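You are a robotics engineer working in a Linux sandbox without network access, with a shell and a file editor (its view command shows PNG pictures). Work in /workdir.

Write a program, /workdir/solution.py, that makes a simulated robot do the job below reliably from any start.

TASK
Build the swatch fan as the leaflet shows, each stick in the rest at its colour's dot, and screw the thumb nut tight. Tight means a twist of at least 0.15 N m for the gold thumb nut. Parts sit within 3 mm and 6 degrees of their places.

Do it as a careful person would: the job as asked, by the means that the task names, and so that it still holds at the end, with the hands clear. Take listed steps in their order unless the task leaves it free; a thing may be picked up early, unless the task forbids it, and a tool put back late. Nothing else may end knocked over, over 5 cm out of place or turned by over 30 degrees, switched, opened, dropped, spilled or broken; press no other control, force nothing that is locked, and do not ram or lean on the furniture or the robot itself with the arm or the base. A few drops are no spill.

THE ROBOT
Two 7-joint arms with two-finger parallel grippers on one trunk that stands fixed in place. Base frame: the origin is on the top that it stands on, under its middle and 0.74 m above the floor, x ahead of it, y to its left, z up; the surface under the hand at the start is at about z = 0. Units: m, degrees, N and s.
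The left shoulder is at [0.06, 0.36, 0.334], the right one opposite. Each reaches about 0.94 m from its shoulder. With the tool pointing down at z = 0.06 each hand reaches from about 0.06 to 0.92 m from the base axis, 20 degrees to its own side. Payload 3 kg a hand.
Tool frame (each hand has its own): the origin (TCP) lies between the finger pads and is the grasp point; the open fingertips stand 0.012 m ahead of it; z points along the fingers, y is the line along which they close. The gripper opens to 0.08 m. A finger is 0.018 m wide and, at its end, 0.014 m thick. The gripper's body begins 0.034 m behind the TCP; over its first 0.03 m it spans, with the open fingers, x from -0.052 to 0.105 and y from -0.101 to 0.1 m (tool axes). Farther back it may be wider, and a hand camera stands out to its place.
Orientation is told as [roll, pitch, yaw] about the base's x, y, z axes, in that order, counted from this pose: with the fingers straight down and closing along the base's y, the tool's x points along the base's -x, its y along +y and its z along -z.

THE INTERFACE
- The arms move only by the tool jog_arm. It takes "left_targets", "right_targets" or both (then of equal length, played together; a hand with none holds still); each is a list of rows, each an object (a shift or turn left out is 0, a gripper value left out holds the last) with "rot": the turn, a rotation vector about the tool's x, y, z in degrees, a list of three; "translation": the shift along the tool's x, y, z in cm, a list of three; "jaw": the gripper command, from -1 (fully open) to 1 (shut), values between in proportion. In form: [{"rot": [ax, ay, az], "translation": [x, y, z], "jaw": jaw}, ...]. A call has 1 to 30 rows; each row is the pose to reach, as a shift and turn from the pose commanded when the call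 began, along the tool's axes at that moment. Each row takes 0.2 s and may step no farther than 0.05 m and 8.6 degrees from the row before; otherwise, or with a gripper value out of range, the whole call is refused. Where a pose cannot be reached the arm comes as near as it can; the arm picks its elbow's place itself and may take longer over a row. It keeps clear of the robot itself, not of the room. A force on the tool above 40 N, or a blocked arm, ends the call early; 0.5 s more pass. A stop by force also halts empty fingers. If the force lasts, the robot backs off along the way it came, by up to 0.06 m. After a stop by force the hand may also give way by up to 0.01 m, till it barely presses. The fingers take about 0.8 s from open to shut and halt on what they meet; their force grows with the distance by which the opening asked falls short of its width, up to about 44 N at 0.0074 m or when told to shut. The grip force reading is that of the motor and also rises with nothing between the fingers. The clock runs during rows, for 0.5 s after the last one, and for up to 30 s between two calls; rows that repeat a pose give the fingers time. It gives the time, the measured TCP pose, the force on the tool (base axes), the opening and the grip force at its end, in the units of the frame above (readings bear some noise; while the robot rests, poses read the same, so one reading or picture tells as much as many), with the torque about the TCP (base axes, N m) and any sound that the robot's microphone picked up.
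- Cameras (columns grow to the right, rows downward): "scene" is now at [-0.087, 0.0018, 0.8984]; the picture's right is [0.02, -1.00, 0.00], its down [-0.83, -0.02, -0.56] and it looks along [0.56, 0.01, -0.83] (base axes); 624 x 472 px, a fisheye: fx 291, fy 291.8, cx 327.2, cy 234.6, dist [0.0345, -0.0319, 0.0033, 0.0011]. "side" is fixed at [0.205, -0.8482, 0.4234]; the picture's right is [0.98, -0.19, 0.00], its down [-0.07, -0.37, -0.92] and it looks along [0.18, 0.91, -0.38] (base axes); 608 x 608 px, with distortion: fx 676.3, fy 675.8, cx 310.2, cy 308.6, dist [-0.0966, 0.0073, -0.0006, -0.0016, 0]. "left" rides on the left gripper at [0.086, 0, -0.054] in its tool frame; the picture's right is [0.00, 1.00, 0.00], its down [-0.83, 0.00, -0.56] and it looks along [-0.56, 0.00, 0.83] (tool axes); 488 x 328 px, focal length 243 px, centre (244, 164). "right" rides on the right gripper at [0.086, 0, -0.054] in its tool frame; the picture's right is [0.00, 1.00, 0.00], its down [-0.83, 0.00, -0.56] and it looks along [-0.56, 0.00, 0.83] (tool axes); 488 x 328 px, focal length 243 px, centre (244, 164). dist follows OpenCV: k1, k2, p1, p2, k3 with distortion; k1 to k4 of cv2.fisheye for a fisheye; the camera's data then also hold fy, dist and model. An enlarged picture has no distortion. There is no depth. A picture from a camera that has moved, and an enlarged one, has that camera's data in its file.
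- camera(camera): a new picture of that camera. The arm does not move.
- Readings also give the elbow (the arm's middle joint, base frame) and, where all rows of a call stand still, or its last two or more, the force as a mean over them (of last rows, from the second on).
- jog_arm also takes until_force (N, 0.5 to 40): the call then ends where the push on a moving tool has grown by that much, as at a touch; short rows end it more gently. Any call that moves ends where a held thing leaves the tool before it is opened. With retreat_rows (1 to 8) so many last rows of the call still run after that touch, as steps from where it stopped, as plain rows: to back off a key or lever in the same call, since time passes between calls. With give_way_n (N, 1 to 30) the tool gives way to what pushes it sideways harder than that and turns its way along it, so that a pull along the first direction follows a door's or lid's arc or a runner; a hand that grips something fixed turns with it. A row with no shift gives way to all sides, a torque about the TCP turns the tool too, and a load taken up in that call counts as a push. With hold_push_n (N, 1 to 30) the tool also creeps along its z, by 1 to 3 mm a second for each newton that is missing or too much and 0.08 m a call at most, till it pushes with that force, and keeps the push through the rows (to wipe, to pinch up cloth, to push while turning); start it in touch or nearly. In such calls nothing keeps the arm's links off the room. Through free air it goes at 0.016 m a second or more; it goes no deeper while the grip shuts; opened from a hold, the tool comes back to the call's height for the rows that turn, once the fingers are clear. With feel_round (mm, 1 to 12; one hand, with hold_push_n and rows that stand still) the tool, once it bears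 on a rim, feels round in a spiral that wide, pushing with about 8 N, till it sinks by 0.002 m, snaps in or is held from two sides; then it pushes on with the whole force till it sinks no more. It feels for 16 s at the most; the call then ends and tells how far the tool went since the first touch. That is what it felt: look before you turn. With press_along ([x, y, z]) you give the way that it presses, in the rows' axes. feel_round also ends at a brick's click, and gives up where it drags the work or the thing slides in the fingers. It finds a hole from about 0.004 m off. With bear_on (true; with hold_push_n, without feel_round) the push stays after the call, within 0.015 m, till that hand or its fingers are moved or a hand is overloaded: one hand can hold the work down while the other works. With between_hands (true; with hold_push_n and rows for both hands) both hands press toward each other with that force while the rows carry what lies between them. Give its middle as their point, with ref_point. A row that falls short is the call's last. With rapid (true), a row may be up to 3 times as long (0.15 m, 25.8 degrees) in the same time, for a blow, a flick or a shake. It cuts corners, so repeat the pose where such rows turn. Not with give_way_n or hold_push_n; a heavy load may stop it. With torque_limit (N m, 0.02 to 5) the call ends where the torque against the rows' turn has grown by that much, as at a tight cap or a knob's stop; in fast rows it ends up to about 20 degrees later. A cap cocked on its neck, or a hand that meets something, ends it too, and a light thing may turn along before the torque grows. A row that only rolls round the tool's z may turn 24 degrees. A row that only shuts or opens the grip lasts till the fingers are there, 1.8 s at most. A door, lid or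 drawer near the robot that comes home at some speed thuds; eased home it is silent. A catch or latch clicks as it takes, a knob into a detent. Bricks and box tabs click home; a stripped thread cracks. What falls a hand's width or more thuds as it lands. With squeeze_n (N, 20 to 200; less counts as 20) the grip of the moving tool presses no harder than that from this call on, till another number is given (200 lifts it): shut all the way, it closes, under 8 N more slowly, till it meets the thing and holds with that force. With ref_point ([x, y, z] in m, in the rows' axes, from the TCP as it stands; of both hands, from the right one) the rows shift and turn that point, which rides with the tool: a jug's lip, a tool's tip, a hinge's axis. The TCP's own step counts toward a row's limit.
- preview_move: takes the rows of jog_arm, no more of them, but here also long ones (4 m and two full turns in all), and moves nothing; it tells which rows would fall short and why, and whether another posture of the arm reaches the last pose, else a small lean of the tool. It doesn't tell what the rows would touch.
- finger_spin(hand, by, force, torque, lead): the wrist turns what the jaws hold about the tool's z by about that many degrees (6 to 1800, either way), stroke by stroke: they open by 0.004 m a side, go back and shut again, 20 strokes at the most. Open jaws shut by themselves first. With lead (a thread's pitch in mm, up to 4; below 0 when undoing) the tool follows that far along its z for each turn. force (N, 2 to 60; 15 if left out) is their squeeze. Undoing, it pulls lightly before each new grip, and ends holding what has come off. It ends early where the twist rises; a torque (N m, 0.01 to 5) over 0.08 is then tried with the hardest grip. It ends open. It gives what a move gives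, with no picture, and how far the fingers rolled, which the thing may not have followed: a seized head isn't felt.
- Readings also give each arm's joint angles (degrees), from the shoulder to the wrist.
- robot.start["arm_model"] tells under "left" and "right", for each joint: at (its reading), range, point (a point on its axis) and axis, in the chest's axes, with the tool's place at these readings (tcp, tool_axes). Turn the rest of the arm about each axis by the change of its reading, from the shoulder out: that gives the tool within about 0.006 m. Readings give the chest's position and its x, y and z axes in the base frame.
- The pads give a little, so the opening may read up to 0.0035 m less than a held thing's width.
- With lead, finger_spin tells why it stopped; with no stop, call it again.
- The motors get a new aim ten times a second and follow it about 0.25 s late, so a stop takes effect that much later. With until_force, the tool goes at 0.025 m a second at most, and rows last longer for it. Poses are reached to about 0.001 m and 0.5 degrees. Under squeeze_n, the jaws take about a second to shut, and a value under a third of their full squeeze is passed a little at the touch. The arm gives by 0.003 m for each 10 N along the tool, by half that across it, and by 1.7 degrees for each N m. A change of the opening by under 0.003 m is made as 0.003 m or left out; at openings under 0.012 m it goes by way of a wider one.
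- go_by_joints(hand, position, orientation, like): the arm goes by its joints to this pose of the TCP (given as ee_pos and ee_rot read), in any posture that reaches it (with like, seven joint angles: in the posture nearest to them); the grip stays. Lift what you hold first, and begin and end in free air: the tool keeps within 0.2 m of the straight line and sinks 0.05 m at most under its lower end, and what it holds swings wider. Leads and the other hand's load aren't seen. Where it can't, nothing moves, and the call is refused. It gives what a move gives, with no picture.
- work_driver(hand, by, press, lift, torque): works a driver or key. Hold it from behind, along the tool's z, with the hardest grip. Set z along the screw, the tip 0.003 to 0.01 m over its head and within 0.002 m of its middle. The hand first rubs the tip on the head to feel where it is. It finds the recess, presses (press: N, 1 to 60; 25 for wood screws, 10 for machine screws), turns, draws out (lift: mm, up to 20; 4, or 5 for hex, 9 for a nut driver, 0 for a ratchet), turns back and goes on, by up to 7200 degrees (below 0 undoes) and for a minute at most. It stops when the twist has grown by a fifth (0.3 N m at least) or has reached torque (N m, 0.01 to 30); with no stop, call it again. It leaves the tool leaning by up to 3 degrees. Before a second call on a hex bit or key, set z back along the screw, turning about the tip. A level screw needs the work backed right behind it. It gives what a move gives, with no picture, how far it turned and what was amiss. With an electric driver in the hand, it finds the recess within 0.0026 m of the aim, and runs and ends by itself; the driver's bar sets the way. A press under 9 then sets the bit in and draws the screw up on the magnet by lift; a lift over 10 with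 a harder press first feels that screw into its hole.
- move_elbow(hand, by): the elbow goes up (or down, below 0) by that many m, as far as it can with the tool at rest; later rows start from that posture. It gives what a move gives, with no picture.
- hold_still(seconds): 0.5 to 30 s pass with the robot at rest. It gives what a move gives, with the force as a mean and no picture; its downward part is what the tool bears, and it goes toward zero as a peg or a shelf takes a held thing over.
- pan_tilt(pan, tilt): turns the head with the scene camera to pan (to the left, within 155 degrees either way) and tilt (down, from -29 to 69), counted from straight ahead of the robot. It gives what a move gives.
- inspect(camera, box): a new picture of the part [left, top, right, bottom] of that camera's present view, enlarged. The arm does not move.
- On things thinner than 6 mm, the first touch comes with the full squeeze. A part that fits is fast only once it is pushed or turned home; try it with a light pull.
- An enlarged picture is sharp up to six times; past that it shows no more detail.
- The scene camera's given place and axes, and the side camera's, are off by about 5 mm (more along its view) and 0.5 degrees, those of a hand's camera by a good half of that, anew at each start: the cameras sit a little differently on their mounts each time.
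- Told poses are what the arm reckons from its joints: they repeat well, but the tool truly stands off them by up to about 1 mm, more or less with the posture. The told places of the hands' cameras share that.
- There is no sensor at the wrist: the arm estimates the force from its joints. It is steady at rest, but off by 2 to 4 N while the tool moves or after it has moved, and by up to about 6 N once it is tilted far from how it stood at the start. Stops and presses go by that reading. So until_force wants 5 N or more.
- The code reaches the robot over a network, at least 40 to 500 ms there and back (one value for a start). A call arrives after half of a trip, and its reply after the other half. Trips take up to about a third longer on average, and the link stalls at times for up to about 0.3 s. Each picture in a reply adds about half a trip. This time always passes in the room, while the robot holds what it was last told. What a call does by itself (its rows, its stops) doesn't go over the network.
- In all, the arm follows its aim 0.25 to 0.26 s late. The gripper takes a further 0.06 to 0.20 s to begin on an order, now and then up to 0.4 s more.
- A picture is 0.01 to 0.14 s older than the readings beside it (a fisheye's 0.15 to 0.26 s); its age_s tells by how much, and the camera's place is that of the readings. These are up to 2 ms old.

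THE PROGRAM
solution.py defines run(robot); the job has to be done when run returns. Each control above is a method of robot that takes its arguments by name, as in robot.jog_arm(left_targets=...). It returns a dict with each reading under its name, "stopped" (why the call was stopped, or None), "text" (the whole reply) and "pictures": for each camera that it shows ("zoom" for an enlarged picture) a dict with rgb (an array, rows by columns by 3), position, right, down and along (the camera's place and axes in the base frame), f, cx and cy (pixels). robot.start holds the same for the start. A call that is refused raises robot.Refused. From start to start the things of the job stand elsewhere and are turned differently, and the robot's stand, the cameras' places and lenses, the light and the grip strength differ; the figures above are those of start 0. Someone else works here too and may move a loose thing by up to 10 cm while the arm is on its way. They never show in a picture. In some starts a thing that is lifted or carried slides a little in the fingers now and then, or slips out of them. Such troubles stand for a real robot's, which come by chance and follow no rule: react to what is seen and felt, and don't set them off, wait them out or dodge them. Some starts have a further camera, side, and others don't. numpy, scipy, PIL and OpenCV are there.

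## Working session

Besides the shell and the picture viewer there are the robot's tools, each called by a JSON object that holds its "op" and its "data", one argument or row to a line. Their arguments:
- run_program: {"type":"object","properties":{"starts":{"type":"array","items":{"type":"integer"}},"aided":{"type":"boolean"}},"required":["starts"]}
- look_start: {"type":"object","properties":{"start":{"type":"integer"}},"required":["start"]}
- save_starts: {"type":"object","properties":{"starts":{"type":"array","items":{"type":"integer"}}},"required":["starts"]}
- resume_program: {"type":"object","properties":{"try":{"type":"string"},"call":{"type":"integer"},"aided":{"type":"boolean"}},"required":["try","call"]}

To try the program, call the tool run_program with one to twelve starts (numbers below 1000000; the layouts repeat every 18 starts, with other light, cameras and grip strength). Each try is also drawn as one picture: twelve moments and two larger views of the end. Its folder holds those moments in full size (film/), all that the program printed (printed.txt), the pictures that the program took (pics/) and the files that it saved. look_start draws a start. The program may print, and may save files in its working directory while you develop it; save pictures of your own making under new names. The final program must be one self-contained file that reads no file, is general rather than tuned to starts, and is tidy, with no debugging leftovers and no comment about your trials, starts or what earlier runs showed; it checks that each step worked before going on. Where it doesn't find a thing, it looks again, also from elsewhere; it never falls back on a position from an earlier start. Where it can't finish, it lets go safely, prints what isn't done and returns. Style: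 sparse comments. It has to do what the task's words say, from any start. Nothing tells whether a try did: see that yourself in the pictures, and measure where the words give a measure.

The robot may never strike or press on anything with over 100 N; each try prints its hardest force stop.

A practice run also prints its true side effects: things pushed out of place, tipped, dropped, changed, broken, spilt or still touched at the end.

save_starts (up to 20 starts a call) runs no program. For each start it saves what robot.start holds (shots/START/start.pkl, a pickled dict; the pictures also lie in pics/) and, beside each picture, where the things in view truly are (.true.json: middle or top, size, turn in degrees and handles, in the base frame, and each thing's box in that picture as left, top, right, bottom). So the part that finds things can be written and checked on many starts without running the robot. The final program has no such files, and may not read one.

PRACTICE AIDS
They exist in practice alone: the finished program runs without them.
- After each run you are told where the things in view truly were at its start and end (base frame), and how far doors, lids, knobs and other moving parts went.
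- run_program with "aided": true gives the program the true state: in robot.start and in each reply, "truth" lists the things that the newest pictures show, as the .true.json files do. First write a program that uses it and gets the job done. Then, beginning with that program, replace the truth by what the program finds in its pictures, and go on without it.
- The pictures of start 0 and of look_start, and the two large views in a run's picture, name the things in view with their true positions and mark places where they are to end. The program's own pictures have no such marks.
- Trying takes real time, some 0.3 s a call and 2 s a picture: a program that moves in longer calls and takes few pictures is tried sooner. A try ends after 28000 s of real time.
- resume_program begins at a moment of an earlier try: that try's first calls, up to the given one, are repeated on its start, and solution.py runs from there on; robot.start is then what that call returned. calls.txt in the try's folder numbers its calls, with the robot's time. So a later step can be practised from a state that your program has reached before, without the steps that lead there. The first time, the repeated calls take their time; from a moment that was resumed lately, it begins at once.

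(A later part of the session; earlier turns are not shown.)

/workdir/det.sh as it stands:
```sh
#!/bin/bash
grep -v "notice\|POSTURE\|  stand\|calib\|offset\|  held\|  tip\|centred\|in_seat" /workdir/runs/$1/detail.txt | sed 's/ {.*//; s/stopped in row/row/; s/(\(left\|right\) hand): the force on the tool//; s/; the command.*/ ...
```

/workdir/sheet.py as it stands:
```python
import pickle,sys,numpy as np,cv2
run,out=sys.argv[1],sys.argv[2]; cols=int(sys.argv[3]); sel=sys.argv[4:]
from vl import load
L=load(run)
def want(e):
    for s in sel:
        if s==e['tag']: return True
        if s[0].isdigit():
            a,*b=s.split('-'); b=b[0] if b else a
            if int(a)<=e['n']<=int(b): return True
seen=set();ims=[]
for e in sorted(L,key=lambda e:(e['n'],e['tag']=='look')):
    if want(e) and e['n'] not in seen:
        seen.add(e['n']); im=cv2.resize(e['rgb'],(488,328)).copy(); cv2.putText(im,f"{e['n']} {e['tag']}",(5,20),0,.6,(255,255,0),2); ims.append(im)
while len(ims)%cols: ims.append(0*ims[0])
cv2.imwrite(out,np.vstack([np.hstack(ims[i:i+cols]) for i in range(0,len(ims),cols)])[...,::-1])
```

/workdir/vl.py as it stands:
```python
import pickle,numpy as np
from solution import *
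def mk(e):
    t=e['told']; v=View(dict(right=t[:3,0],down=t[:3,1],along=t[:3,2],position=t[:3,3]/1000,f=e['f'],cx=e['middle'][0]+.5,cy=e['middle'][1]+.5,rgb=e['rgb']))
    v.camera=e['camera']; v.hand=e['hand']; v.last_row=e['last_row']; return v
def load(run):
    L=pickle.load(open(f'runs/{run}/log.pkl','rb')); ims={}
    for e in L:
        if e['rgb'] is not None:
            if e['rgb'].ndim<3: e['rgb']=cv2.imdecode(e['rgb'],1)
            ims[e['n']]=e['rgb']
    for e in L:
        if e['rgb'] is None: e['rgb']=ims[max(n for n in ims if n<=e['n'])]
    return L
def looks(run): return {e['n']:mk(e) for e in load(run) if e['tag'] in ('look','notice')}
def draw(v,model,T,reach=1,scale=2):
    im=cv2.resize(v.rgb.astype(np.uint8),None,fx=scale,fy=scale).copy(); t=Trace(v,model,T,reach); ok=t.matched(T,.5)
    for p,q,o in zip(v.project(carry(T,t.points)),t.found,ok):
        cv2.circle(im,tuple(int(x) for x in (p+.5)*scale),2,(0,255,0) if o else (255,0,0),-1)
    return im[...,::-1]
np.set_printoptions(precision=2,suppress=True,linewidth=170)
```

```bash
cd /workdir && grep -v "notice\|  stand\|calib\|offset\|  tip\|centred" runs/035_start11/detail.txt | awk '/TEST DROP blue/{f=1} f&&n<12{print;n++} /pinch 342/{g=1} g&&m<16{print;m++}' | sed 's/ {.*//; s/; the command.*//' | cut -c1-220; python3 sheet.py 035_start11 a.png 4 147-172 334-341 552-556
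```

```text
TEST DROP blue call 133 0.92 [252. -70. 109.  50.]
blue stick: let go for the test
CHOOSE blue view right 0
   stick 149 [248.98 -67.26  20.04  51.62   2.28   0.14]
   settled 149 [249.22 -66.95  17.    51.64   0.    -0.21] True
CHOOSE blue drag right (112, 0, 0)/(60, 0)
  # 153 jog_arm right 255.6 [0.3191, 0.0206, 0.0309] [-0.1, -0.1, 51.4]  F [1.4, 0.7, 2.6] 0.0 15.4 stopped in row 14 (right hand): the force on the tool changed by as much as was asked
  # SHORT 154 right [356.71  67.86  30.9   51.4   -0.1   -0.1 ] [356.27  68.11  25.4   51.4   -0.1   -0.1 ] [ 53.8  29.6   1.3 131.3  -2.2  19.    5.5]
CHOOSE blue view right 0
   stick 157 [285.68 -18.13  19.77  50.64   2.05   0.2 ]
   settled 157 [285.93 -17.8   17.    50.63   0.     0.16] True
CHOOSE blue right 0/60
   pinch 342 9.9 20.3
  # POSTURE 344 right [ 72.  14. -26. 165.  -8.  21.  37.] [ 54. -11. -11. 168. -18.  43.  41.]
  # POSTURE 345 right [ 95.  28. -49. 168.  21.  33.  13.] [ 46. -14. -20. 172. -27.  59.  43.]
  # 346 go_by_joints REFUSED it found no way there; nothing moved
  # 348 go_by_joints REFUSED it found no way there; nothing moved
  # SHORT 349 right [ 306.73 -283.23  115.      2.66    0.      0.  ] [ 269.87 -334.49  114.9    -3.6    13.1   -18.8 ] [ 66.6 -36.  -64.9 173.7 -55.6  61.8  57.6]
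teal stick: the right arm did not get to its goal
  # 351 go_by_joints REFUSED it found no way there; nothing moved
  # SHORT 352 right [ 171.58 -333.24  114.9    -6.19   42.12  -24.22] [ 178.27 -333.19  115.9    -5.4    41.    -23.3 ] [ 79.4 -31.2 -73.5 172.9 -34.9  74.7  45.9]
  # 353 go_by_joints REFUSED it found no way there; nothing moved
  # SHORT 354 right [ 146.4  -341.34  114.9   -17.83   47.82  -28.5 ] [ 178.07 -333.29  115.8    -5.5    41.    -23.3 ] [ 79.4 -31.2 -73.5 172.9 -34.8  74.6  45.9]
  # 355 go_by_joints REFUSED it found no way there; nothing moved
  # SHORT 356 right [ 200.57 -335.75  114.9   -13.64   32.03  -16.29] [ 191.27 -334.99  114.    -11.1    34.6   -19.1 ] [ 73.  -44.3 -78.4 173.7 -45.7  77.5  56.2]
  # 357 go_by_joints REFUSED it found no way there; nothing moved
  # SHORT 358 right [ 306.73 -283.23  115.      2.66    0.      0.  ] [ 193.47 -334.09  113.9   -10.7    34.2   -18.4 ] [ 72.7 -44.6 -78.2 173.7 -45.9  77.1  56. ]
CHOOSE teal view right 0
```

View /workdir/a.png

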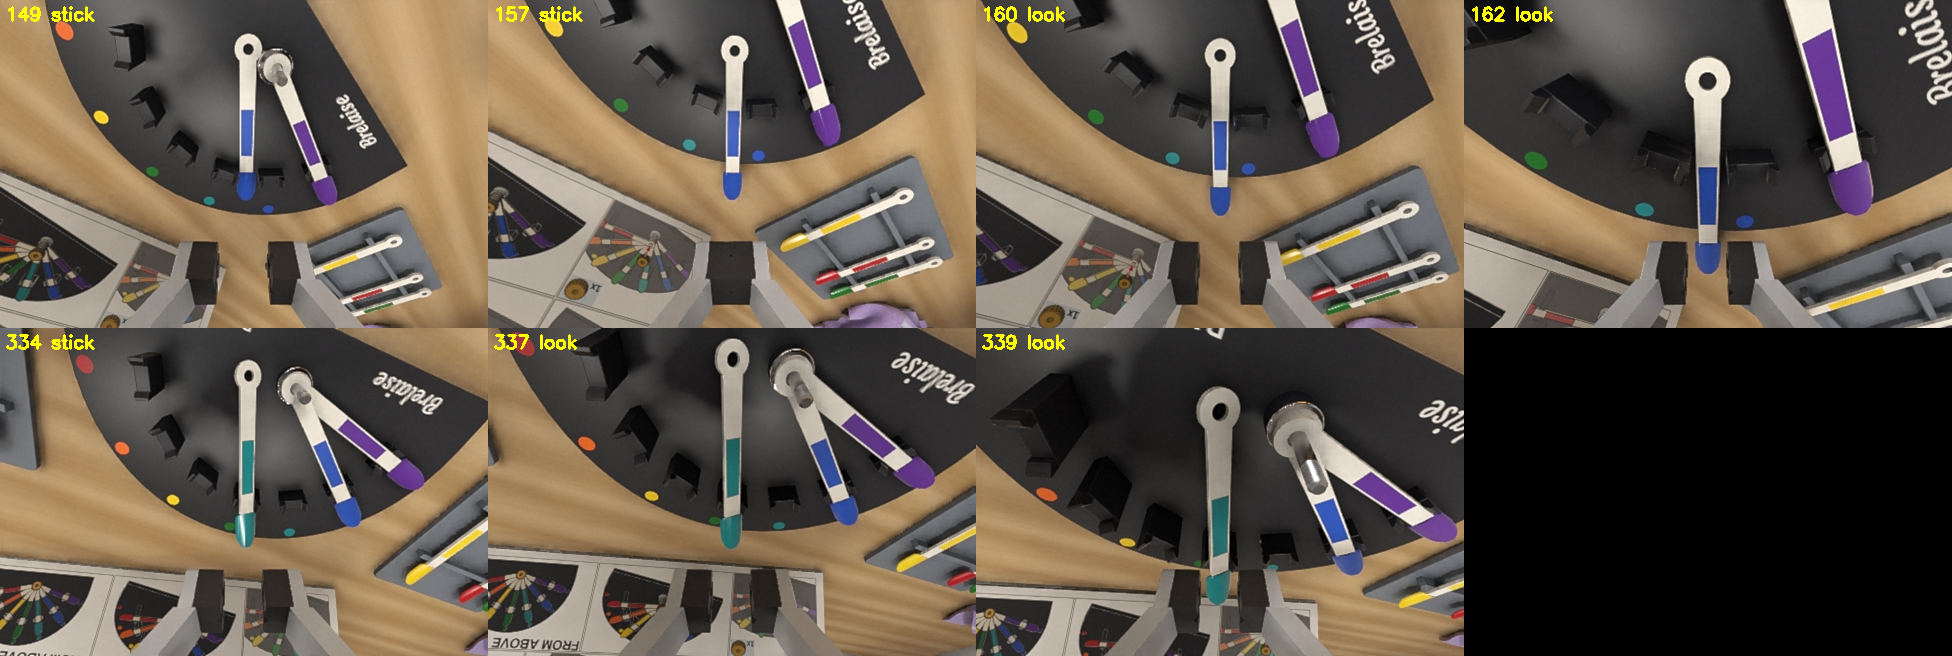

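```bash
cd /workdir; ls; wc -l p1_see.py p2_arm.py p3_job.py; cat p2_arm.py
```

```text
a.png
an1.py
an10.py
an11.py
an12.py
an13.py
an14.py
an15.py
an16.py
an17.py
an18.py
an19.py
an2.py
an20.py
an21.py
an22.py
an23.py
an3.py
an4.py
an5.py
an6.py
an7.py
an8.py
an9.py
b.png
ba.pkl
ba2.pkl
brief.sh
build.sh
det.sh
dev.py
drops.py
ed.py
ed1.py
errs.py
exp1.py
kin.py
kin_core.py
lay.py
lib0.py
m0.png
m1.png
m2.png
mkresume.py
mont.py
nutdrops.py
p1_see.py
p1_v21.bak
p1_v23.bak
p1_v29.bak
p2_arm.py
p2_v21.bak
p2_v23.bak
p2_v29.bak
p3_job.py
p3_proto.py
p3_v21.bak
p3_v23.bak
p3_v29.bak
pics
runs
sheet.py
shots
solution.py
start0
t1.py
t2.py
vl.py
  429 p1_see.py
  196 p2_arm.py
  768 p3_job.py
 1393 total


# ---------------------------------------------------------------- arms

# A hand's pose is that of an upright frame at the TCP whose x points away from its camera.
DOWN = np.diag([-1.0, 1.0, -1.0])
FINGER = 12.0
HOVER, HIGH = 115.0, 310.0
BODY = np.array([[-105, 0, 70], [0, 100, 60], [0, -100, 60], [52, 0, 60]])


def crowding(T):
    """Grows where the body of a hand at this pose comes near a shoulder, the head's pole or the leaflet."""
    x, y, z = carry(T, BODY).T
    excess = np.r_[125 - np.hypot(x - 60, np.abs(y) - 360), 75 - np.hypot(x, y), (x - 0.45 * z - 405) / 5]
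    return np.sum((excess.clip(0) / 2) ** 2)


def slab(T, start, end, half, z=0.0):
    """Points on a rectangle along the x axis of a pose."""
    x, y = np.meshgrid(np.linspace(start, end, int(end - start) // 3 + 2), np.linspace(-half, half, int(half) + 1))
    return carry(T, np.c_[x.ravel(), y.ravel(), np.full(x.size, z)])


def headroom(T, opening, points):
    """How much farther a hand at this pose could go along its fingers before it meets one of the points."""
    x, y, z = carry(inv(T), points).T
    fingers = (np.abs(x) < 10.5) & (np.abs(y) < opening / 2 + 15)
    body = (x > -108) & (x < 55) & (np.abs(y) < 104)
    return min(-FINGER - z[fingers].max(initial=-99), 28 - z[body].max(initial=-99))


class Chain:
    """An arm's joints, for choosing its posture."""

    def __init__(self, start, name, side):
        model, chest = start['arm_model'][name], np.array(start['chest position'])
        self.side = side
        self.at, self.axes = np.array(model['at']), np.array(model['axis'])
        self.low, self.high = np.array(model['range']).T
        self.points = 1000 * (np.array(model['point']) + chest)
        self.tcp, self.tool = 1000 * (np.array(model['tcp']) + chest), np.array(model['tool_axes']).T @ DOWN

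    def forward(self, joints):
        """The hand's pose and the place of each joint."""
        axes, shift, places, T = np.eye(3), np.zeros(3), [], np.eye(4)
        for point, axis, angle in zip(self.points, self.axes, np.radians(joints - self.at)):
            places.append(axes @ point + shift)
            axes = axes @ cv2.Rodrigues(axis * angle)[0]
            shift = places[-1] - axes @ point
        T[:3, :3], T[:3, 3] = axes @ self.tool, axes @ self.tcp + shift
        return T, places

    def strain(self, joints, places):
        """Grows with a twisted arm, and near joint limits, the head's pole, the other shoulder and the side."""
        room = np.minimum(joints - self.low, self.high - joints)
        forearm = np.linspace(places[3], places[4], 4)
        pole = np.hypot(forearm[:, 0] + 0.12 * forearm[:, 2], forearm[:, 1])
        shoulder = np.linalg.norm(places[4][:2] - self.points[0, :2] * [1, -1])
        excess = np.r_[([25, 20, 25, 13, 25, 15, 26] - room) / [5, 5, 5, 4, 5, 4, 6], (48 - joints[3]) / 5,
                       (170 - pole) / 20, (190 - shoulder) / 5, (abs(places[3][1]) - 420) / 20]
        return np.r_[joints[[2, 4]] / [30, 50], excess.clip(0)]

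    def solve(self, T, seed):
        """The strain and the joint angles of an easy posture near seed."""
        def misses(joints):
            hand, places = self.forward(joints)
            turn = cv2.Rodrigues(hand[:3, :3] @ T[:3, :3].T)[0].ravel()
            return np.r_[(hand[:3, 3] - T[:3, 3]) / 2, 200 * turn, self.strain(joints, places)]

        best = least_squares(misses, np.clip(seed, self.low + 2, self.high - 2), bounds=(self.low, self.high),
                             max_nfev=60, ftol=1e-4)
        return 2 * best.cost, best.x

    def easiest(self, T):
        x, y = T[:2, 3] - self.points[0, :2]
        bearing = np.degrees(np.arctan2(y, x))
        wrist = wrap(self.side * (parts_of(T)[3] - bearing) + 45) - 45
        return self.solve(T, [-self.side * bearing, 10, 0, 135, 0, 40, wrist])


class Arm:
    def __init__(self, robot, name):
        self.robot, self.name = robot, name
        self.side = 1 if name == 'left' else -1
        self.chain = Chain(robot.start, name, self.side)
        self.offset = np.zeros(3)
        self.read(robot.start)
        self.aim, self.shut = self.pose, False
        self.lens = View(robot.camera(camera=name)['pictures'][name])
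        self.mount = inv(self.pose) @ self.lens.told
        self.correction, self.calibrated = np.eye(4), False
        self.rest = pose(570, 360 * self.side, HIGH + 20)
        self.gate = pose(340, 0, HIGH)

    def read(self, reply):
        place = 1000 * np.array(reply[self.name + '_ee_pos']) - self.offset
        self.pose = pose(*place, *reply[self.name + '_ee_rot'][::-1])
        self.joints = np.array(reply[self.name + '_joint angles'])
        self.opening = 1000 * reply[self.name + '_opening']
        self.twist = reply[self.name + '_ft_torque'][2]
        self.stopped = reply['stopped']

    def learn_offset(self, views):
        """Tells the steady offset of the pose readings from the camera's place on the turning hand."""
        terms = np.vstack([np.c_[np.eye(2), view.hand[:2, :2]] for view in views])
        gaps = np.concatenate([(view.reading - view.hand)[:2, 3] for view in views])
        x, y, ahead, aside = np.linalg.lstsq(terms, gaps, rcond=None)[0]
        self.offset += x, y, 0
        self.mount = pose(-ahead, -aside) @ self.mount

    def effort(self, T):
        """How hard it is to work at a pose and to hover over it."""
        strain, joints = self.chain.easiest(T)
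        high = at_height(T, HOVER)
        return max(strain, self.chain.solve(high, joints)[0]) + crowding(T)

    def arrived(self, reply, goal):
        self.read(reply)
        there = not self.stopped and max(apart(self.pose, goal)) < 4
        self.aim = goal if there else self.pose
        return there

    def jog(self, goal, shift, turn, count, settle, grip, **options):
        rows = [dict(rot=(DOWN @ turn * part).tolist(), translation=(DOWN @ shift * part / 10).tolist(), **grip)
                for part in np.minimum(np.arange(1, count + settle + 1) / count, 1)]
        return self.arrived(self.robot.jog_arm(**{self.name + '_targets': rows}, **options), goal)

    def move(self, goal, step=20.0, settle=1, **options):
        """Goes straight to a pose, in rows of about step mm. Tells whether it got there."""
        change = inv(self.aim) @ goal
        shift, turn = change[:3, 3], Rotation.from_matrix(change[:3, :3]).as_rotvec(degrees=True)
        count = np.ceil(max(np.linalg.norm(shift) / step, np.linalg.norm(turn) / min(8, step / 2)))
        return self.jog(goal, shift, turn, int(np.clip(count, 1, 30 - settle)), settle, {}, **options)

    def go(self, goal, step=20.0, settle=1, **options):
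        if not self.move(goal, step, settle, **options):
            raise Trouble(f'the {self.name} hand did not get to its goal')

    def roll(self, yaw, sink=0.0, step=8.0, settle=1, **options):
        """Turns the hand about its fingers, also by more than half a turn."""
        count = max(int(np.ceil(abs(yaw) / step)), 1)
        return self.jog(self.aim @ pose(z=-sink, yaw=yaw), [0, 0, -sink], [0, 0, yaw], count, settle, {}, **options)

    def grip(self, opening, **options):
        self.jog(self.aim, np.zeros(3), np.zeros(3), 1, 3, {'jaw': 1 - opening / 40}, **options)
        self.shut = opening == 0

    def rise(self, z, step=20.0):
        if self.aim[2, 3] < z - 1:
            self.move(at_height(self.aim, z), step)

    def swing(self, T, joints):
        """Goes to a pose by the joints. Tells whether the robot found a way."""
        try:
            reply = self.robot.go_by_joints(hand=self.name, position=((T[:3, 3] + self.offset) / 1000).tolist(),
                                            orientation=parts_of(T)[:2:-1].tolist(), like=joints.tolist())
        except self.robot.Refused:
            return False
        return self.arrived(reply, T)

    def travel(self, goal, posture=None):
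        """Goes through free air to a pose and posture, in stages that neither sink nor swing out ahead."""
        first, lowest, farthest = self.joints, min(self.pose[2, 3], goal[2, 3]), max(self.pose[0, 3], goal[0, 3])
        last = (self.chain.easiest(goal) if posture is None else self.chain.solve(goal, posture))[1]
        count = int(np.max(np.abs(last - first) / [30, 30, 40, 30, 40, 40, 120])) + 1
        for part in np.arange(1, count + 1) / count:
            joints = first + (last - first) * part
            stage = self.chain.forward(joints)[0] if part < 1 else goal.copy()
            stage[[0, 2], 3] = min(stage[0, 3], farthest), max(stage[2, 3], lowest)
            there = self.swing(stage, joints) or not self.stopped and self.move(stage, 15)
            if self.stopped or part == 1 and not there:
                raise Trouble(f'the {self.name} arm did not get to its goal')

    @property
    def parked(self):
        return apart(self.pose, self.rest)[0] < 20

    def park(self):
        if not self.parked:
            self.rise(HOVER)
            self.travel(self.gate)
            self.travel(self.rest)

    def look(self, at=None, zoom=3.0):
        """A view from the hand's camera, whole or enlarged about a point."""
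        if at is None:
            picture = self.robot.camera(camera=self.name)['pictures'][self.name]
        else:
            half = self.lens.size / zoom / 2
            middle = self.lens.project(at, self.pose @ self.mount @ self.correction).clip(half, self.lens.size - half)
            box = [int(round(edge)) for edge in (*middle - half, *middle + half)]
            picture = self.robot.inspect(camera=self.name, box=box)['pictures']['zoom']
        view = View(picture, self.correction, free_below=0.26)
        view.hand, view.reading = view.told @ inv(self.mount), self.pose
        return view
```

```bash
cd /workdir; sed -n 1,520p p3_job.py
```

```text
# ---------------------------------------------------------------- the job

TABLE = (60, -600), (430, 600)
STICK_TOP, NUT_TOP, SLOT = 20.0, 22.0, 42.0
NUT_DOWN = COLLAR_TOP + 7 * THICK + NUT_HIGH
NUT_START = NUT_DOWN + 6
NUT_HOLD, NUT_GAP = pose(0, 0, 1), 34
OUTLOOK = 170.0
OVERVIEWS = (0, 215, -20), (-70, 175, -25), (0, 175, -60), (70, 175, -25)
SPOTS = 20, 30, 40, 50, 60, 70, 78, 86, 112
LEANS = 0, 12, 22, 30
SIDEWAYS = np.array([25, 10, 0, 155, 110, 85, -78])  # joint angles of a level hand that points at the other one
PITCH = 1.0
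TIGHT = 0.18  # N m, the 0.15 asked for and a margin for the reading


def seek_sticks(view):
    return {**find_sticks(view, *TABLE, THICK), **find_sticks(view, *TABLE, STICK_TOP)}


def seek_nut(view):
    found = (find_nut(view, *TABLE, z) for z in (NUT_TOP, 45))
    return next((T for T in found if T is not None), None)


def stick_hold(lean, spot=70, depth=8):
    """The hand's pose relative to a stick's upper face, with the fingertips at a depth under it."""
    return pose(spot, 0, FINGER * np.cos(np.radians(lean)) + 9 * np.sin(np.radians(lean)) - depth, 0, lean)


def levelled(T):
    """The pose of a part's upper face, without its roll and any slight slope."""
    top = T @ face(T)
    x, y, z, yaw, pitch, _ = parts_of(top)
    return pose(x, y, z, yaw, pitch) if abs(pitch) > 4 else pose(x, y, carry(top, [60, 0, 0])[2], yaw)


def settled(view, stick, points):
    """A stick's pose with the height and slope that it gets from what lies under it, if the picture agrees."""
    top = stick @ face(stick)
    x, y, _, yaw, pitch, _ = parts_of(top)
    along, across, height = carry(inv(pose(x, y, 0, yaw) @ pose(60)), points).T
    under = (np.abs(along) < 66) & (np.abs(across) < 4) & (carry(inv(top), points)[:, 2] < 6)
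    level, slope = min((np.max(height[under] + along[under] * np.tan(np.radians(slope)), initial=0) + THICK, slope)
                       for slope in np.arange(-25, 25, 0.25))
    if not -9 < carry(top, [60, 0, 0])[2] - level < 4 or abs(slope - pitch) > (2.5 if slope else 5):
        return stick
    guess = pose(x, y, level + 60 * np.tan(np.radians(slope)), yaw, slope) @ face(stick)
    T = track_stick(view, guess, (4, 3, 0, 2, 0, 2), (4, 2, 1))
    return stick if T is None else T


def stick_width(spot):
    return WIDTH if spot < 96 else NAIL


def free_depth(stick, lean, spot, points):
    """How far the fingertips can go under a stick's upper face, and what that leaves beyond the least that holds."""
    depth = min(headroom(levelled(stick) @ stick_hold(lean, spot, 0), stick_width(spot) + 5, points), 7)
    return depth, depth - 2 - abs(lean) / 10 - (3 if spot > 96 and face(stick) is OVER else 0)


def in_seat(stand, stick, index):
    marks = np.array([[0, 0, 0], [88, 0, 0]])
    return (np.abs(carry(inv(stand @ seat(index)) @ stick, marks) - marks) < [[2, 2, 10], [2, 4, 3.5]]).all()


def camera_correction(views, stands, covered):
    """How a hand's camera truly sits, from views of the stand at different turns of the hand."""
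    model = stand_edges(covered)
    traces = [Trace(view, model, T, 1.5) for view, T in zip(views, stands)]
    weight = np.where(model[:, 5] == CHROMA, 1.0, 0.3)
    doubt = np.array([5, 5, 5, 0.35, 0.35, 0.35])

    def unpack(values):
        return pose(*values[:6] * doubt), pose(values[6], values[7], 0, values[8])

    def misses(values):
        correction, stand = unpack(values)
        return np.concatenate([t.residuals(stand, t.view.told @ correction) * weight[t.used] for t in traces])

    values = np.r_[np.zeros(6), parts_of(stands[-1])[[0, 1, 3]]]
    values = least_squares(lambda v: np.r_[misses(v), v[:6]], values).x
    values = least_squares(lambda v: np.r_[soften(misses(v), 0.5), v[:6]], values).x
    return *unpack(values), np.percentile(np.abs(misses(values)), 80)


class Job:
    def __init__(self, robot):
        self.robot = robot
        self.arms = [Arm(robot, 'left'), Arm(robot, 'right')]
        self.places, self.homes = {}, {}
        self.seated, self.tight = 0, False
        self.holder = self.load = self.held = self.hold = None
        self.tried, self.handled, self.strayed = Counter(), set(), set()

    # ------------------------------------------------------------ looking

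    def notice(self, view):
        """Notes the rough places of the things in a view that aren't known yet."""
        found = dict(seek_sticks(view), nut=seek_nut(view), stand=find_stand(view, self.seated, *TABLE))
        for name, T in found.items():
            if T is not None:
                x, y, _, yaw = parts_of(T)[:4]
                self.places.setdefault(name, pose(x, y, {'stand': 0, 'nut': NUT_TOP}.get(name, STICK_TOP), yaw) @ face(T))
                if name != 'stand':
                    self.homes.setdefault(name, levelled(self.places[name]))

    def locate(self, name):
        """The place of a thing. If unknown, it is sought with the head's camera and then with the hands'."""
        if name not in self.places:
            for arm in self.arms:
                arm.park()
            self.robot.pan_tilt(pan=0, tilt=66)
            for box in ([257, 180, 397, 320], [150, 180, 290, 320], [364, 180, 504, 320], [150, 130, 504, 340]):
                self.notice(View(self.robot.inspect(camera='scene', box=box)['pictures']['zoom']))
        for yaw, y in product((0, 180), (0, 200, 400, -200, -400)):
            if name in self.places:
                break
            outlook = pose(300, y, 200, yaw)
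            arm = min(self.arms, key=lambda arm: arm.effort(outlook))
            self.bring(arm, outlook)
            self.notice(arm.look())
        if name not in self.places:
            raise Trouble(f'the {name} was not found')
        return self.places[name]

    def note(self, name, T):
        if T is None:
            self.places.pop(name, None)
            raise Trouble(f'the {name} is not where it was')
        self.places[name] = T
        return T

    def see_stand(self, view):
        T = track_stand(view, self.places['stand'], self.seated, (8, 8, 5, 3, 0, 0))
        T = self.note('stand', find_stand(view, self.seated, *TABLE) if T is None else T)
        self.places['stand'] = pose(*parts_of(T)[:2], 0, parts_of(T)[3])
        return T

    def see_post(self, arm):
        guess = carry(self.places['stand'], [0, 0, POST_TOP])
        tip, clarity = find_post_tip(arm.look(guess), guess)
        if clarity < 0.3:
            raise Trouble('the post is not where it was')
        self.places['stand'][:2, 3] = tip[:2]

    def see_stick(self, view, colour):
        T = track_stick(view, self.places[colour], (5, 4, 3, 3, 3, 3), (8, 4, 2, 1))
        if T is None or stick_colour(view, T) != colour:
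            T = seek_sticks(view).get(colour)
        return self.note(colour, T)

    def see_held_stick(self, view):
        """Measures how the stick lies in the fingers."""
        T = track_stick(view, view.hand @ self.held, (3, 1, 2, 2, 4, 0), (4, 2, 1), (56, 79))
        if T is None:
            T = track_stick(view, view.hand @ self.held, (8, 1, 10, 3, 10, 0), (12, 8, 4, 2, 1), (56, 79))
        if T is None:
            raise Trouble('the stick is not seen in the fingers')
        self.held = inv(view.hand) @ T
        x, _, z, yaw, lean, _ = parts_of(inv(self.held))
        if not (66 < x < 74.5 and z < 14 and abs(yaw) < 5 and -5 < lean < 33):
            raise Trouble('the stick has slid in the fingers')
        return T

    def see_nut(self, *views):
        T = track_nut(views, self.places['nut'], (6, 6, 9, 0, 0, 0), (4, 2))
        if T is None and 'nut' in self.strayed:
            T = track_nut(views, self.places['nut'], (8, 8, 12, 0, 15, 15), (6, 4, 2))
        return self.note('nut', None if T is None else pose(*T[:3, 3]))

    def overview(self, arm, yaw, height, ahead):
        middle = carry(self.locate('stand'), [50, 0, 0])
        self.bring(arm, pose(*middle[:2], height, yaw - 20 * arm.side) @ pose(ahead))
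        return arm.look()

    def calibrate(self, arm):
        if arm.calibrated:
            return
        views, stands = [], []
        for outlook in OVERVIEWS:
            views.append(self.overview(arm, *outlook))
            stands.append(self.see_stand(views[-1]))
        correction, stand, miss = camera_correction(views, stands, self.seated)
        if miss > 0.8:
            raise Trouble(f'the views of the {arm.name} camera disagree')
        arm.learn_offset(views)
        arm.correction, arm.calibrated, self.places['stand'] = correction, True, stand

    # ------------------------------------------------------------ handling

    def bring(self, arm, goal, posture=None):
        """Takes a hand to a pose over the table, with the other hand out of the way."""
        for other in self.arms:
            if other is not arm:
                other.park()
        if arm.parked:
            arm.travel(arm.gate)
        arm.rise(HOVER)
        arm.travel(goal, posture)

    def approach(self, arm, goal, look, height=HOVER):
        """Hovers over goal() and looks, till the goal stays where it is."""
        for _ in range(4):
            planned = goal()
            self.bring(arm, at_height(planned, height), arm.chain.easiest(planned)[1])
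            look()
            if max(apart(at_height(planned, 0), at_height(goal(), 0))) < 15:
                return
        raise Trouble('the goal did not stay in place')

    def centre(self, goal, see):
        """Comes down on goal() till the held part is over the post, aiming off by what it missed before."""
        arm = self.holder
        for _ in range(5):
            arm.go(pose(z=8) @ goal(), 4)
            arm.go(goal(), 1.5, 2)
            miss = (see() - self.places['stand'])[:2, 3]
            if np.linalg.norm(miss) < 0.45:
                break
            arm.aim = pose(*0.7 * miss) @ arm.aim
        return np.linalg.norm(miss) < 0.9

    def slot(self, name):
        """A part's slot on its board, in line with a stick there, at best one that was seen from close by."""
        home = self.homes[name]
        near = min((other for other in ORDER if other in self.homes),
                   key=lambda other: (apart(self.homes[other], home)[0] > 4 * SLOT, other not in self.handled))
        return self.homes[near] @ pose(y=SLOT * round((inv(self.homes[near]) @ home)[1, 3] / SLOT))

    def clutter(self, name):
        """Points on the tops of all that is known to lie around a part."""
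        stand, place = self.locate('stand'), self.locate(name)
        plate = slab(np.eye(4), -BACK, RIM, RIM, PLATE_TOP)
        tops = [slab(pose(*place[:2, 3]), -240, 240, 240), slab(stand, -9, 9, 9, COLLAR_TOP),
                slab(stand, -3, 3, 3, POST_TOP), carry(stand, plate[np.hypot(plate[:, 0].clip(0), plate[:, 1]) < RIM])]
        tops += [slab(stand @ seat(index) @ pose(y=y), 84, 92, 1.5, 3) for index in range(7) for y in (-8.5, 8.5)]
        for other in self.homes:
            tops.append(slab(self.slot(other), -25, 145, 27, -12))
            tops += [slab(self.slot(other), x - 3, x + 3, 20, -THICK) for x in (22, 88) if other != 'nut']
        tops += [slab(stand @ seat(index), -8, 128, 7) for index in range(self.seated)]
        for other in self.places.keys() - {name, 'stand', *ORDER[:self.seated]}:
            T = levelled(self.places[other]) if other in self.handled | {'nut'} else self.slot(other)
            tops.append(slab(T, -12, 12, 12) if other == 'nut' else slab(T, -8, 128, 7))
        return np.vstack(tops)

    def choose(self, name, options):
        """The option of least effort; those that were tried on this part count as harder."""
        choice = min(options, key=lambda option: options[option] + self.tried[name, option])
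        self.tried[name, choice] += 1
        return choice

    def pinch(self, arm, name, hold, width):
        """Shuts the fingers on a part and lifts it."""
        opening = arm.opening
        held = inv(arm.pose) @ levelled(self.places[name]) @ face(self.places[name])
        arm.grip(0)
        if abs(arm.opening - width) > 2.5:
            arm.grip(opening)
            raise Trouble(f'the fingers did not close on the {name}')
        held[1, 3] = 0
        self.holder, self.load, self.held, self.hold = arm, name, held, hold
        if name not in self.handled | self.strayed:
            self.homes[name] = levelled(self.places[name])
        self.handled.add(name)
        arm.go(at_height(arm.aim, arm.aim[2, 3] + 40), 6)

    def release(self, opening):
        arm, self.holder = self.holder, None
        self.places[self.load] = arm.pose @ self.held
        arm.grip(opening)

    def put_back(self):
        """Lays the held part in a slot that has become free, the nut between the rails."""
        arm = self.holder
        others = [T for name, T in self.places.items() if name != self.load]
        homes = [self.homes[name] for name in ORDER[::-1] if name in self.handled]
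        if self.load == 'nut':
            homes = [T @ pose(55, 0, NUT_TOP - STICK_TOP, turn) for T in homes for turn in (0, 180)]
        home = min(homes, key=lambda T: (any(apart(T, other)[0] < 15 for other in others),
                                         round(arm.effort(T @ self.hold) / 4)))
        goal = home @ self.hold
        self.bring(arm, at_height(goal, HOVER), arm.chain.easiest(goal)[1])
        arm.go(at_height(goal, goal[2, 3] + 30), 10, until_force=7)
        arm.move(goal, 2, until_force=6)
        self.release(arm.opening + 8)
        self.places[self.load] = home @ face(self.held)
        self.strayed.discard(self.load)
        arm.rise(HOVER, 8)

    def recover(self):
        """Gets clear after a failed step, with empty hands."""
        if self.holder:
            self.holder.grip(0)
            if self.holder.opening < 2:
                self.release(20)
                self.strayed.add(self.load)
                del self.places[self.load]
        for arm in self.arms:
            if arm.shut and arm is not self.holder:
                arm.grip(arm.opening + 10)
            arm.rise(HOVER, 5)
        if self.holder:
            self.put_back()

    # ------------------------------------------------------------ sticks

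    def take_stick(self, index):
        colour = ORDER[index]
        ends = levelled(self.locate(colour)), self.locate('stand') @ seat(index)
        arm, lean = self.choose(colour, {(arm, lean): sum(arm.effort(T @ stick_hold(lean)) for T in ends) + lean / 40
                                         for arm in self.arms for lean in LEANS})
        self.calibrate(arm)

        def grasp():
            return levelled(self.places[colour]) @ stick_hold(lean)

        arm.grip(20)
        self.approach(arm, grasp, lambda: self.see_stick(arm.look(), colour))
        planned = grasp()
        if face(self.places[colour]) is OVER or abs(self.places[colour][2, 3] - STICK_TOP) > 8:
            self.strayed.add(colour)
            raise Trouble(f'the {colour} stick does not lie face up on the rails')
        arm.go(at_height(planned, planned[2, 3] + 30))
        self.see_stick(arm.look(), colour)
        if max(apart(planned, grasp())) > 10:
            raise Trouble(f'the {colour} stick has moved')
        arm.move(grasp(), 3, until_force=7)
        self.see_stick(arm.look(), colour)
        if (np.abs(parts_of(inv(grasp()) @ arm.pose)[:4]) > [4, 3.5, 6.5, 5]).any():
            self.strayed.add(colour)
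            raise Trouble(f'the fingers did not get round the {colour} stick')
        self.pinch(arm, colour, stick_hold(lean), WIDTH - 1)

    def seat_stick(self, index):
        arm, low = self.holder, seat(index)[2, 3]

        def over(z):
            return self.places['stand'] @ at_height(seat(index), z) @ inv(self.held)

        def look():
            view = arm.look()
            self.see_held_stick(view)
            self.see_stand(view)

        def stick():
            return self.see_held_stick(arm.look())

        stick()
        self.approach(arm, lambda: over(low), look)
        above = POST_TOP + THICK + 4
        for _ in range(4):
            planned = over(above)
            arm.go(at_height(planned, planned[2, 3] + 6) @ pose(0, 16), 10, 2)
            look()
            if max(apart(planned, over(above))) > 10:
                raise Trouble('the stand has moved')
            self.see_post(arm)
            if not self.centre(lambda: over(above), stick):
                continue
            arm.move(over(POST_TOP - 2), 1, until_force=6)
            eye = (stick() - self.places['stand'])[:3, 3]
            if np.hypot(*eye[:2]) < 1.8 and eye[2] < POST_TOP + 1:
                break
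            arm.rise(over(above)[2, 3] + 3, 2)
        else:
            raise Trouble('the eye did not go over the post')
        if not arm.move(over(low), 1.5, until_force=6):
            arm.move(over(low), 1, until_force=6)
        if not in_seat(self.places['stand'], stick(), index):
            raise Trouble('the stick did not go down into its rest')
        self.release(15)

    def check_stick(self, arm, index):
        goal = self.places['stand'] @ seat(index) @ self.hold
        arm.rise(goal[2, 3] + 45, 5)
        for height, yaw in ((45, 0), (80, 0), (70, 20), (70, -20)):
            arm.move(at_height(goal, goal[2, 3] + height) @ pose(yaw=yaw))
            view = arm.look()
            stand = track_stand(view, self.places['stand'], index + 1, (4, 4, 3, 2, 0, 0))
            stand = self.places['stand'] if stand is None else stand
            T = track_stick(view, stand @ seat(index), (2, 2, 2, 2, 2, 0), (3, 2, 1))
            if T is not None and stick_colour(view, T) == ORDER[index] and in_seat(stand, T, index):
                return
        raise Trouble('the stick is not in its rest')

    def add_stick(self):
        index = self.seated
        if ORDER[index] in self.strayed:
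            self.fetch(ORDER[index])
            self.check_fan()
            return
        self.take_stick(index)
        arm = self.holder
        self.seat_stick(index)
        self.check_stick(arm, index)
        self.seated += 1

    # ------------------------------------------------------------ strayed sticks

    def study(self, colour):
        """Looks at a stick from above. Tells whether it shows a face."""
        for arm in self.arms:
            self.calibrate(arm)
        for _ in range(3):
            rough = levelled(self.locate(colour))
            outlooks = {(arm, turn): at_height(rough @ pose(60, 0, 0, turn), HOVER + 20)
                        for arm in self.arms for turn in (0, 180)}
            arm, turn = self.choose(colour + ' view', {
                (arm, turn): arm.effort(T) + turn / 90 for (arm, turn), T in outlooks.items()})
            self.bring(arm, outlooks[arm, turn])
            with suppress(Trouble):
                view = arm.look()
                self.places[colour] = settled(view, self.see_stick(view, colour), self.clutter(colour))
                return abs(self.places[colour][2, 2]) > 0.7
            if apart(self.locate(colour), rough)[0] < 15:
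                return False
        raise Trouble(f'the {colour} stick is not seen from close by')

    def plan_pinch(self, colour, points):
        """The efforts of those holds on a stick that leave the fingers room."""
        stick, options = self.places[colour], {}
        for lean, spot in product((0, 12, -12), SPOTS):
            depth, spare = free_depth(stick, lean, spot, points)
            for arm in self.arms if spare > 0 else ():
                effort = arm.effort(levelled(stick) @ stick_hold(lean, spot, depth))
                if effort < 15:
                    options[arm, lean, spot] = (effort + abs(lean) / 8 + abs(spot - 60) / 30 + 2 / (spare + 0.5)
                                                + 10 * self.tried[colour, spot])
        return options

    def plan_drag(self, colour, points, on_edge):
        """A hand, where it touches a stick, and the shift that takes the stick to where the fingers have room."""
        stick = levelled(self.places[colour])
        yaw, ends = parts_of(stick)[3], carry(stick, [[-8, 0, 0], [128, 0, 0]])
        points = points[(points[:, 2] > 0) & (np.linalg.norm(points - ends.mean(0), axis=1) < 240)]
        touches = {(spot, aside, turn): pose(*carry(stick, [spot, aside, 0]), yaw + turn) @ pose(z=FINGER)
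                   for spot, aside, turn in product((0, 30, 60, 90, 112), (0, 8, -8), range(0, 360, 90))}
        touches = {key: T for key, T in touches.items() if headroom(T, 0, points) >= 0}
        options, shifts = {}, {}
        for way in ((20, 90), (20, -90)) if on_edge else product((30, 60, 90, 120), range(0, 360, 45)):
            length, heading = way
            shift = shifts[way] = length * pose(yaw=yaw + heading)[:3, 0]
            along = [points - part * shift for part in np.linspace(0, 1, length // 10 + 1)]
            x, y, z = carry(inv(stick), np.vstack(along)).T
            snags = np.sum((x > -8) & (x < 128) & (np.abs(y) < 6) & (z > -2) & (z < 12))
            cramped = not on_edge and max(free_depth(stick, 0, spot, along[-1])[1] for spot in SPOTS[:-1]) < 0.5
            if (ends + shift)[:, 0].max() > max(TABLE[1][0] - 30, ends[:, 0].max()):
                continue
            for touch, T in touches.items():
                if all(headroom(T, 0, near) >= 0 for near in along):
                    pull = (touch[0] - 60) / 60 * np.cos(np.radians(heading))
                    options[touch, way] = (crowding(T) + crowding(pose(*shift) @ T) + 20 * cramped + min(snags / 10, 15)
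                                           + length / 60 + abs(touch[1]) / 8 - pull + 3 * self.tried[colour, way[1:]])
        if not options:
            raise Trouble(f'no fingertip reaches the {colour} stick')
        arm, touch, way = self.choose(colour + ' drag', {
            (arm, touch, way): options[touch, way] + arm.effort(touches[touch])
            for arm in self.arms for touch, way in sorted(options, key=options.get)[:16]})
        self.tried[colour, way[1:]] += 1
        return arm, touches[touch], shifts[way]

    def drag(self, colour, points, on_edge):
        """Draws a stick aside with a fingertip. One that stands on edge falls over."""
        arm, touch, shift = self.plan_drag(colour, points, on_edge)
        arm.grip(0)
        self.bring(arm, at_height(touch, HOVER), arm.chain.easiest(touch)[1])
        arm.move(pose(z=25) @ touch, 5, until_force=7)
        arm.move(pose(z=-25) @ touch, 2, until_force=6)
        if headroom(arm.pose, 0, points) < 1.5 or arm.pose[2, 3] > touch[2, 3] + (WIDTH if on_edge else 4):
            raise Trouble(f'the fingertip did not land on the {colour} stick')
        arm.move(pose(*shift) @ arm.aim, 4, hold_push_n=5)
        arm.aim = arm.pose
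        arm.rise(HOVER, 8)
        self.places[colour] = pose(*shift) @ self.places[colour]

    def fetch(self, colour):
        """Brings a strayed stick back to a slot on a board, face up."""
        for _ in range(3):
            flat = self.study(colour)
            points = self.clutter(colour)
            options = self.plan_pinch(colour, points) if flat else {}
            if min(options.values(), default=99) < 15:
                break
            self.drag(colour, points, not flat)
        else:
            raise Trouble(f'the fingers have no room round the {colour} stick')
        arm, lean, spot = self.choose(colour, options)
        self.tried[colour, spot] += 1

        def hold():
            return stick_hold(lean, spot, max(free_depth(self.places[colour], lean, spot, points)[0], 2.5))

        def grasp():
            return levelled(self.places[colour]) @ hold()

        def look():
            view = arm.look()
            T = track_stick(view, self.places[colour], (3, 3, 3, 2, 3, 3), (5, 3, 2, 1))
            if T is not None:
                self.places[colour] = settled(view, T, points)

        arm.grip(stick_width(spot) + 5)
        self.approach(arm, grasp, look)
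        arm.go(grasp() @ pose(z=35), 5, until_force=7)
        look()
        arm.move(grasp(), 1.5, until_force=6)
        if parts_of(inv(levelled(self.places[colour]) @ stick_hold(lean, spot, 0)) @ arm.pose)[2] > -1:
            raise Trouble(f'the fingers did not get round the {colour} stick')
        self.pinch(arm, colour, hold(), stick_width(spot) - 1)
        if face(self.held) is OVER:
            self.turn_over()
        self.put_back()

    def turn_over(self):
        """Passes a stick that is held face down to the other hand, which meets it from its label's side."""
        giver, taker = sorted(self.arms, key=lambda arm: arm is not self.holder)
```

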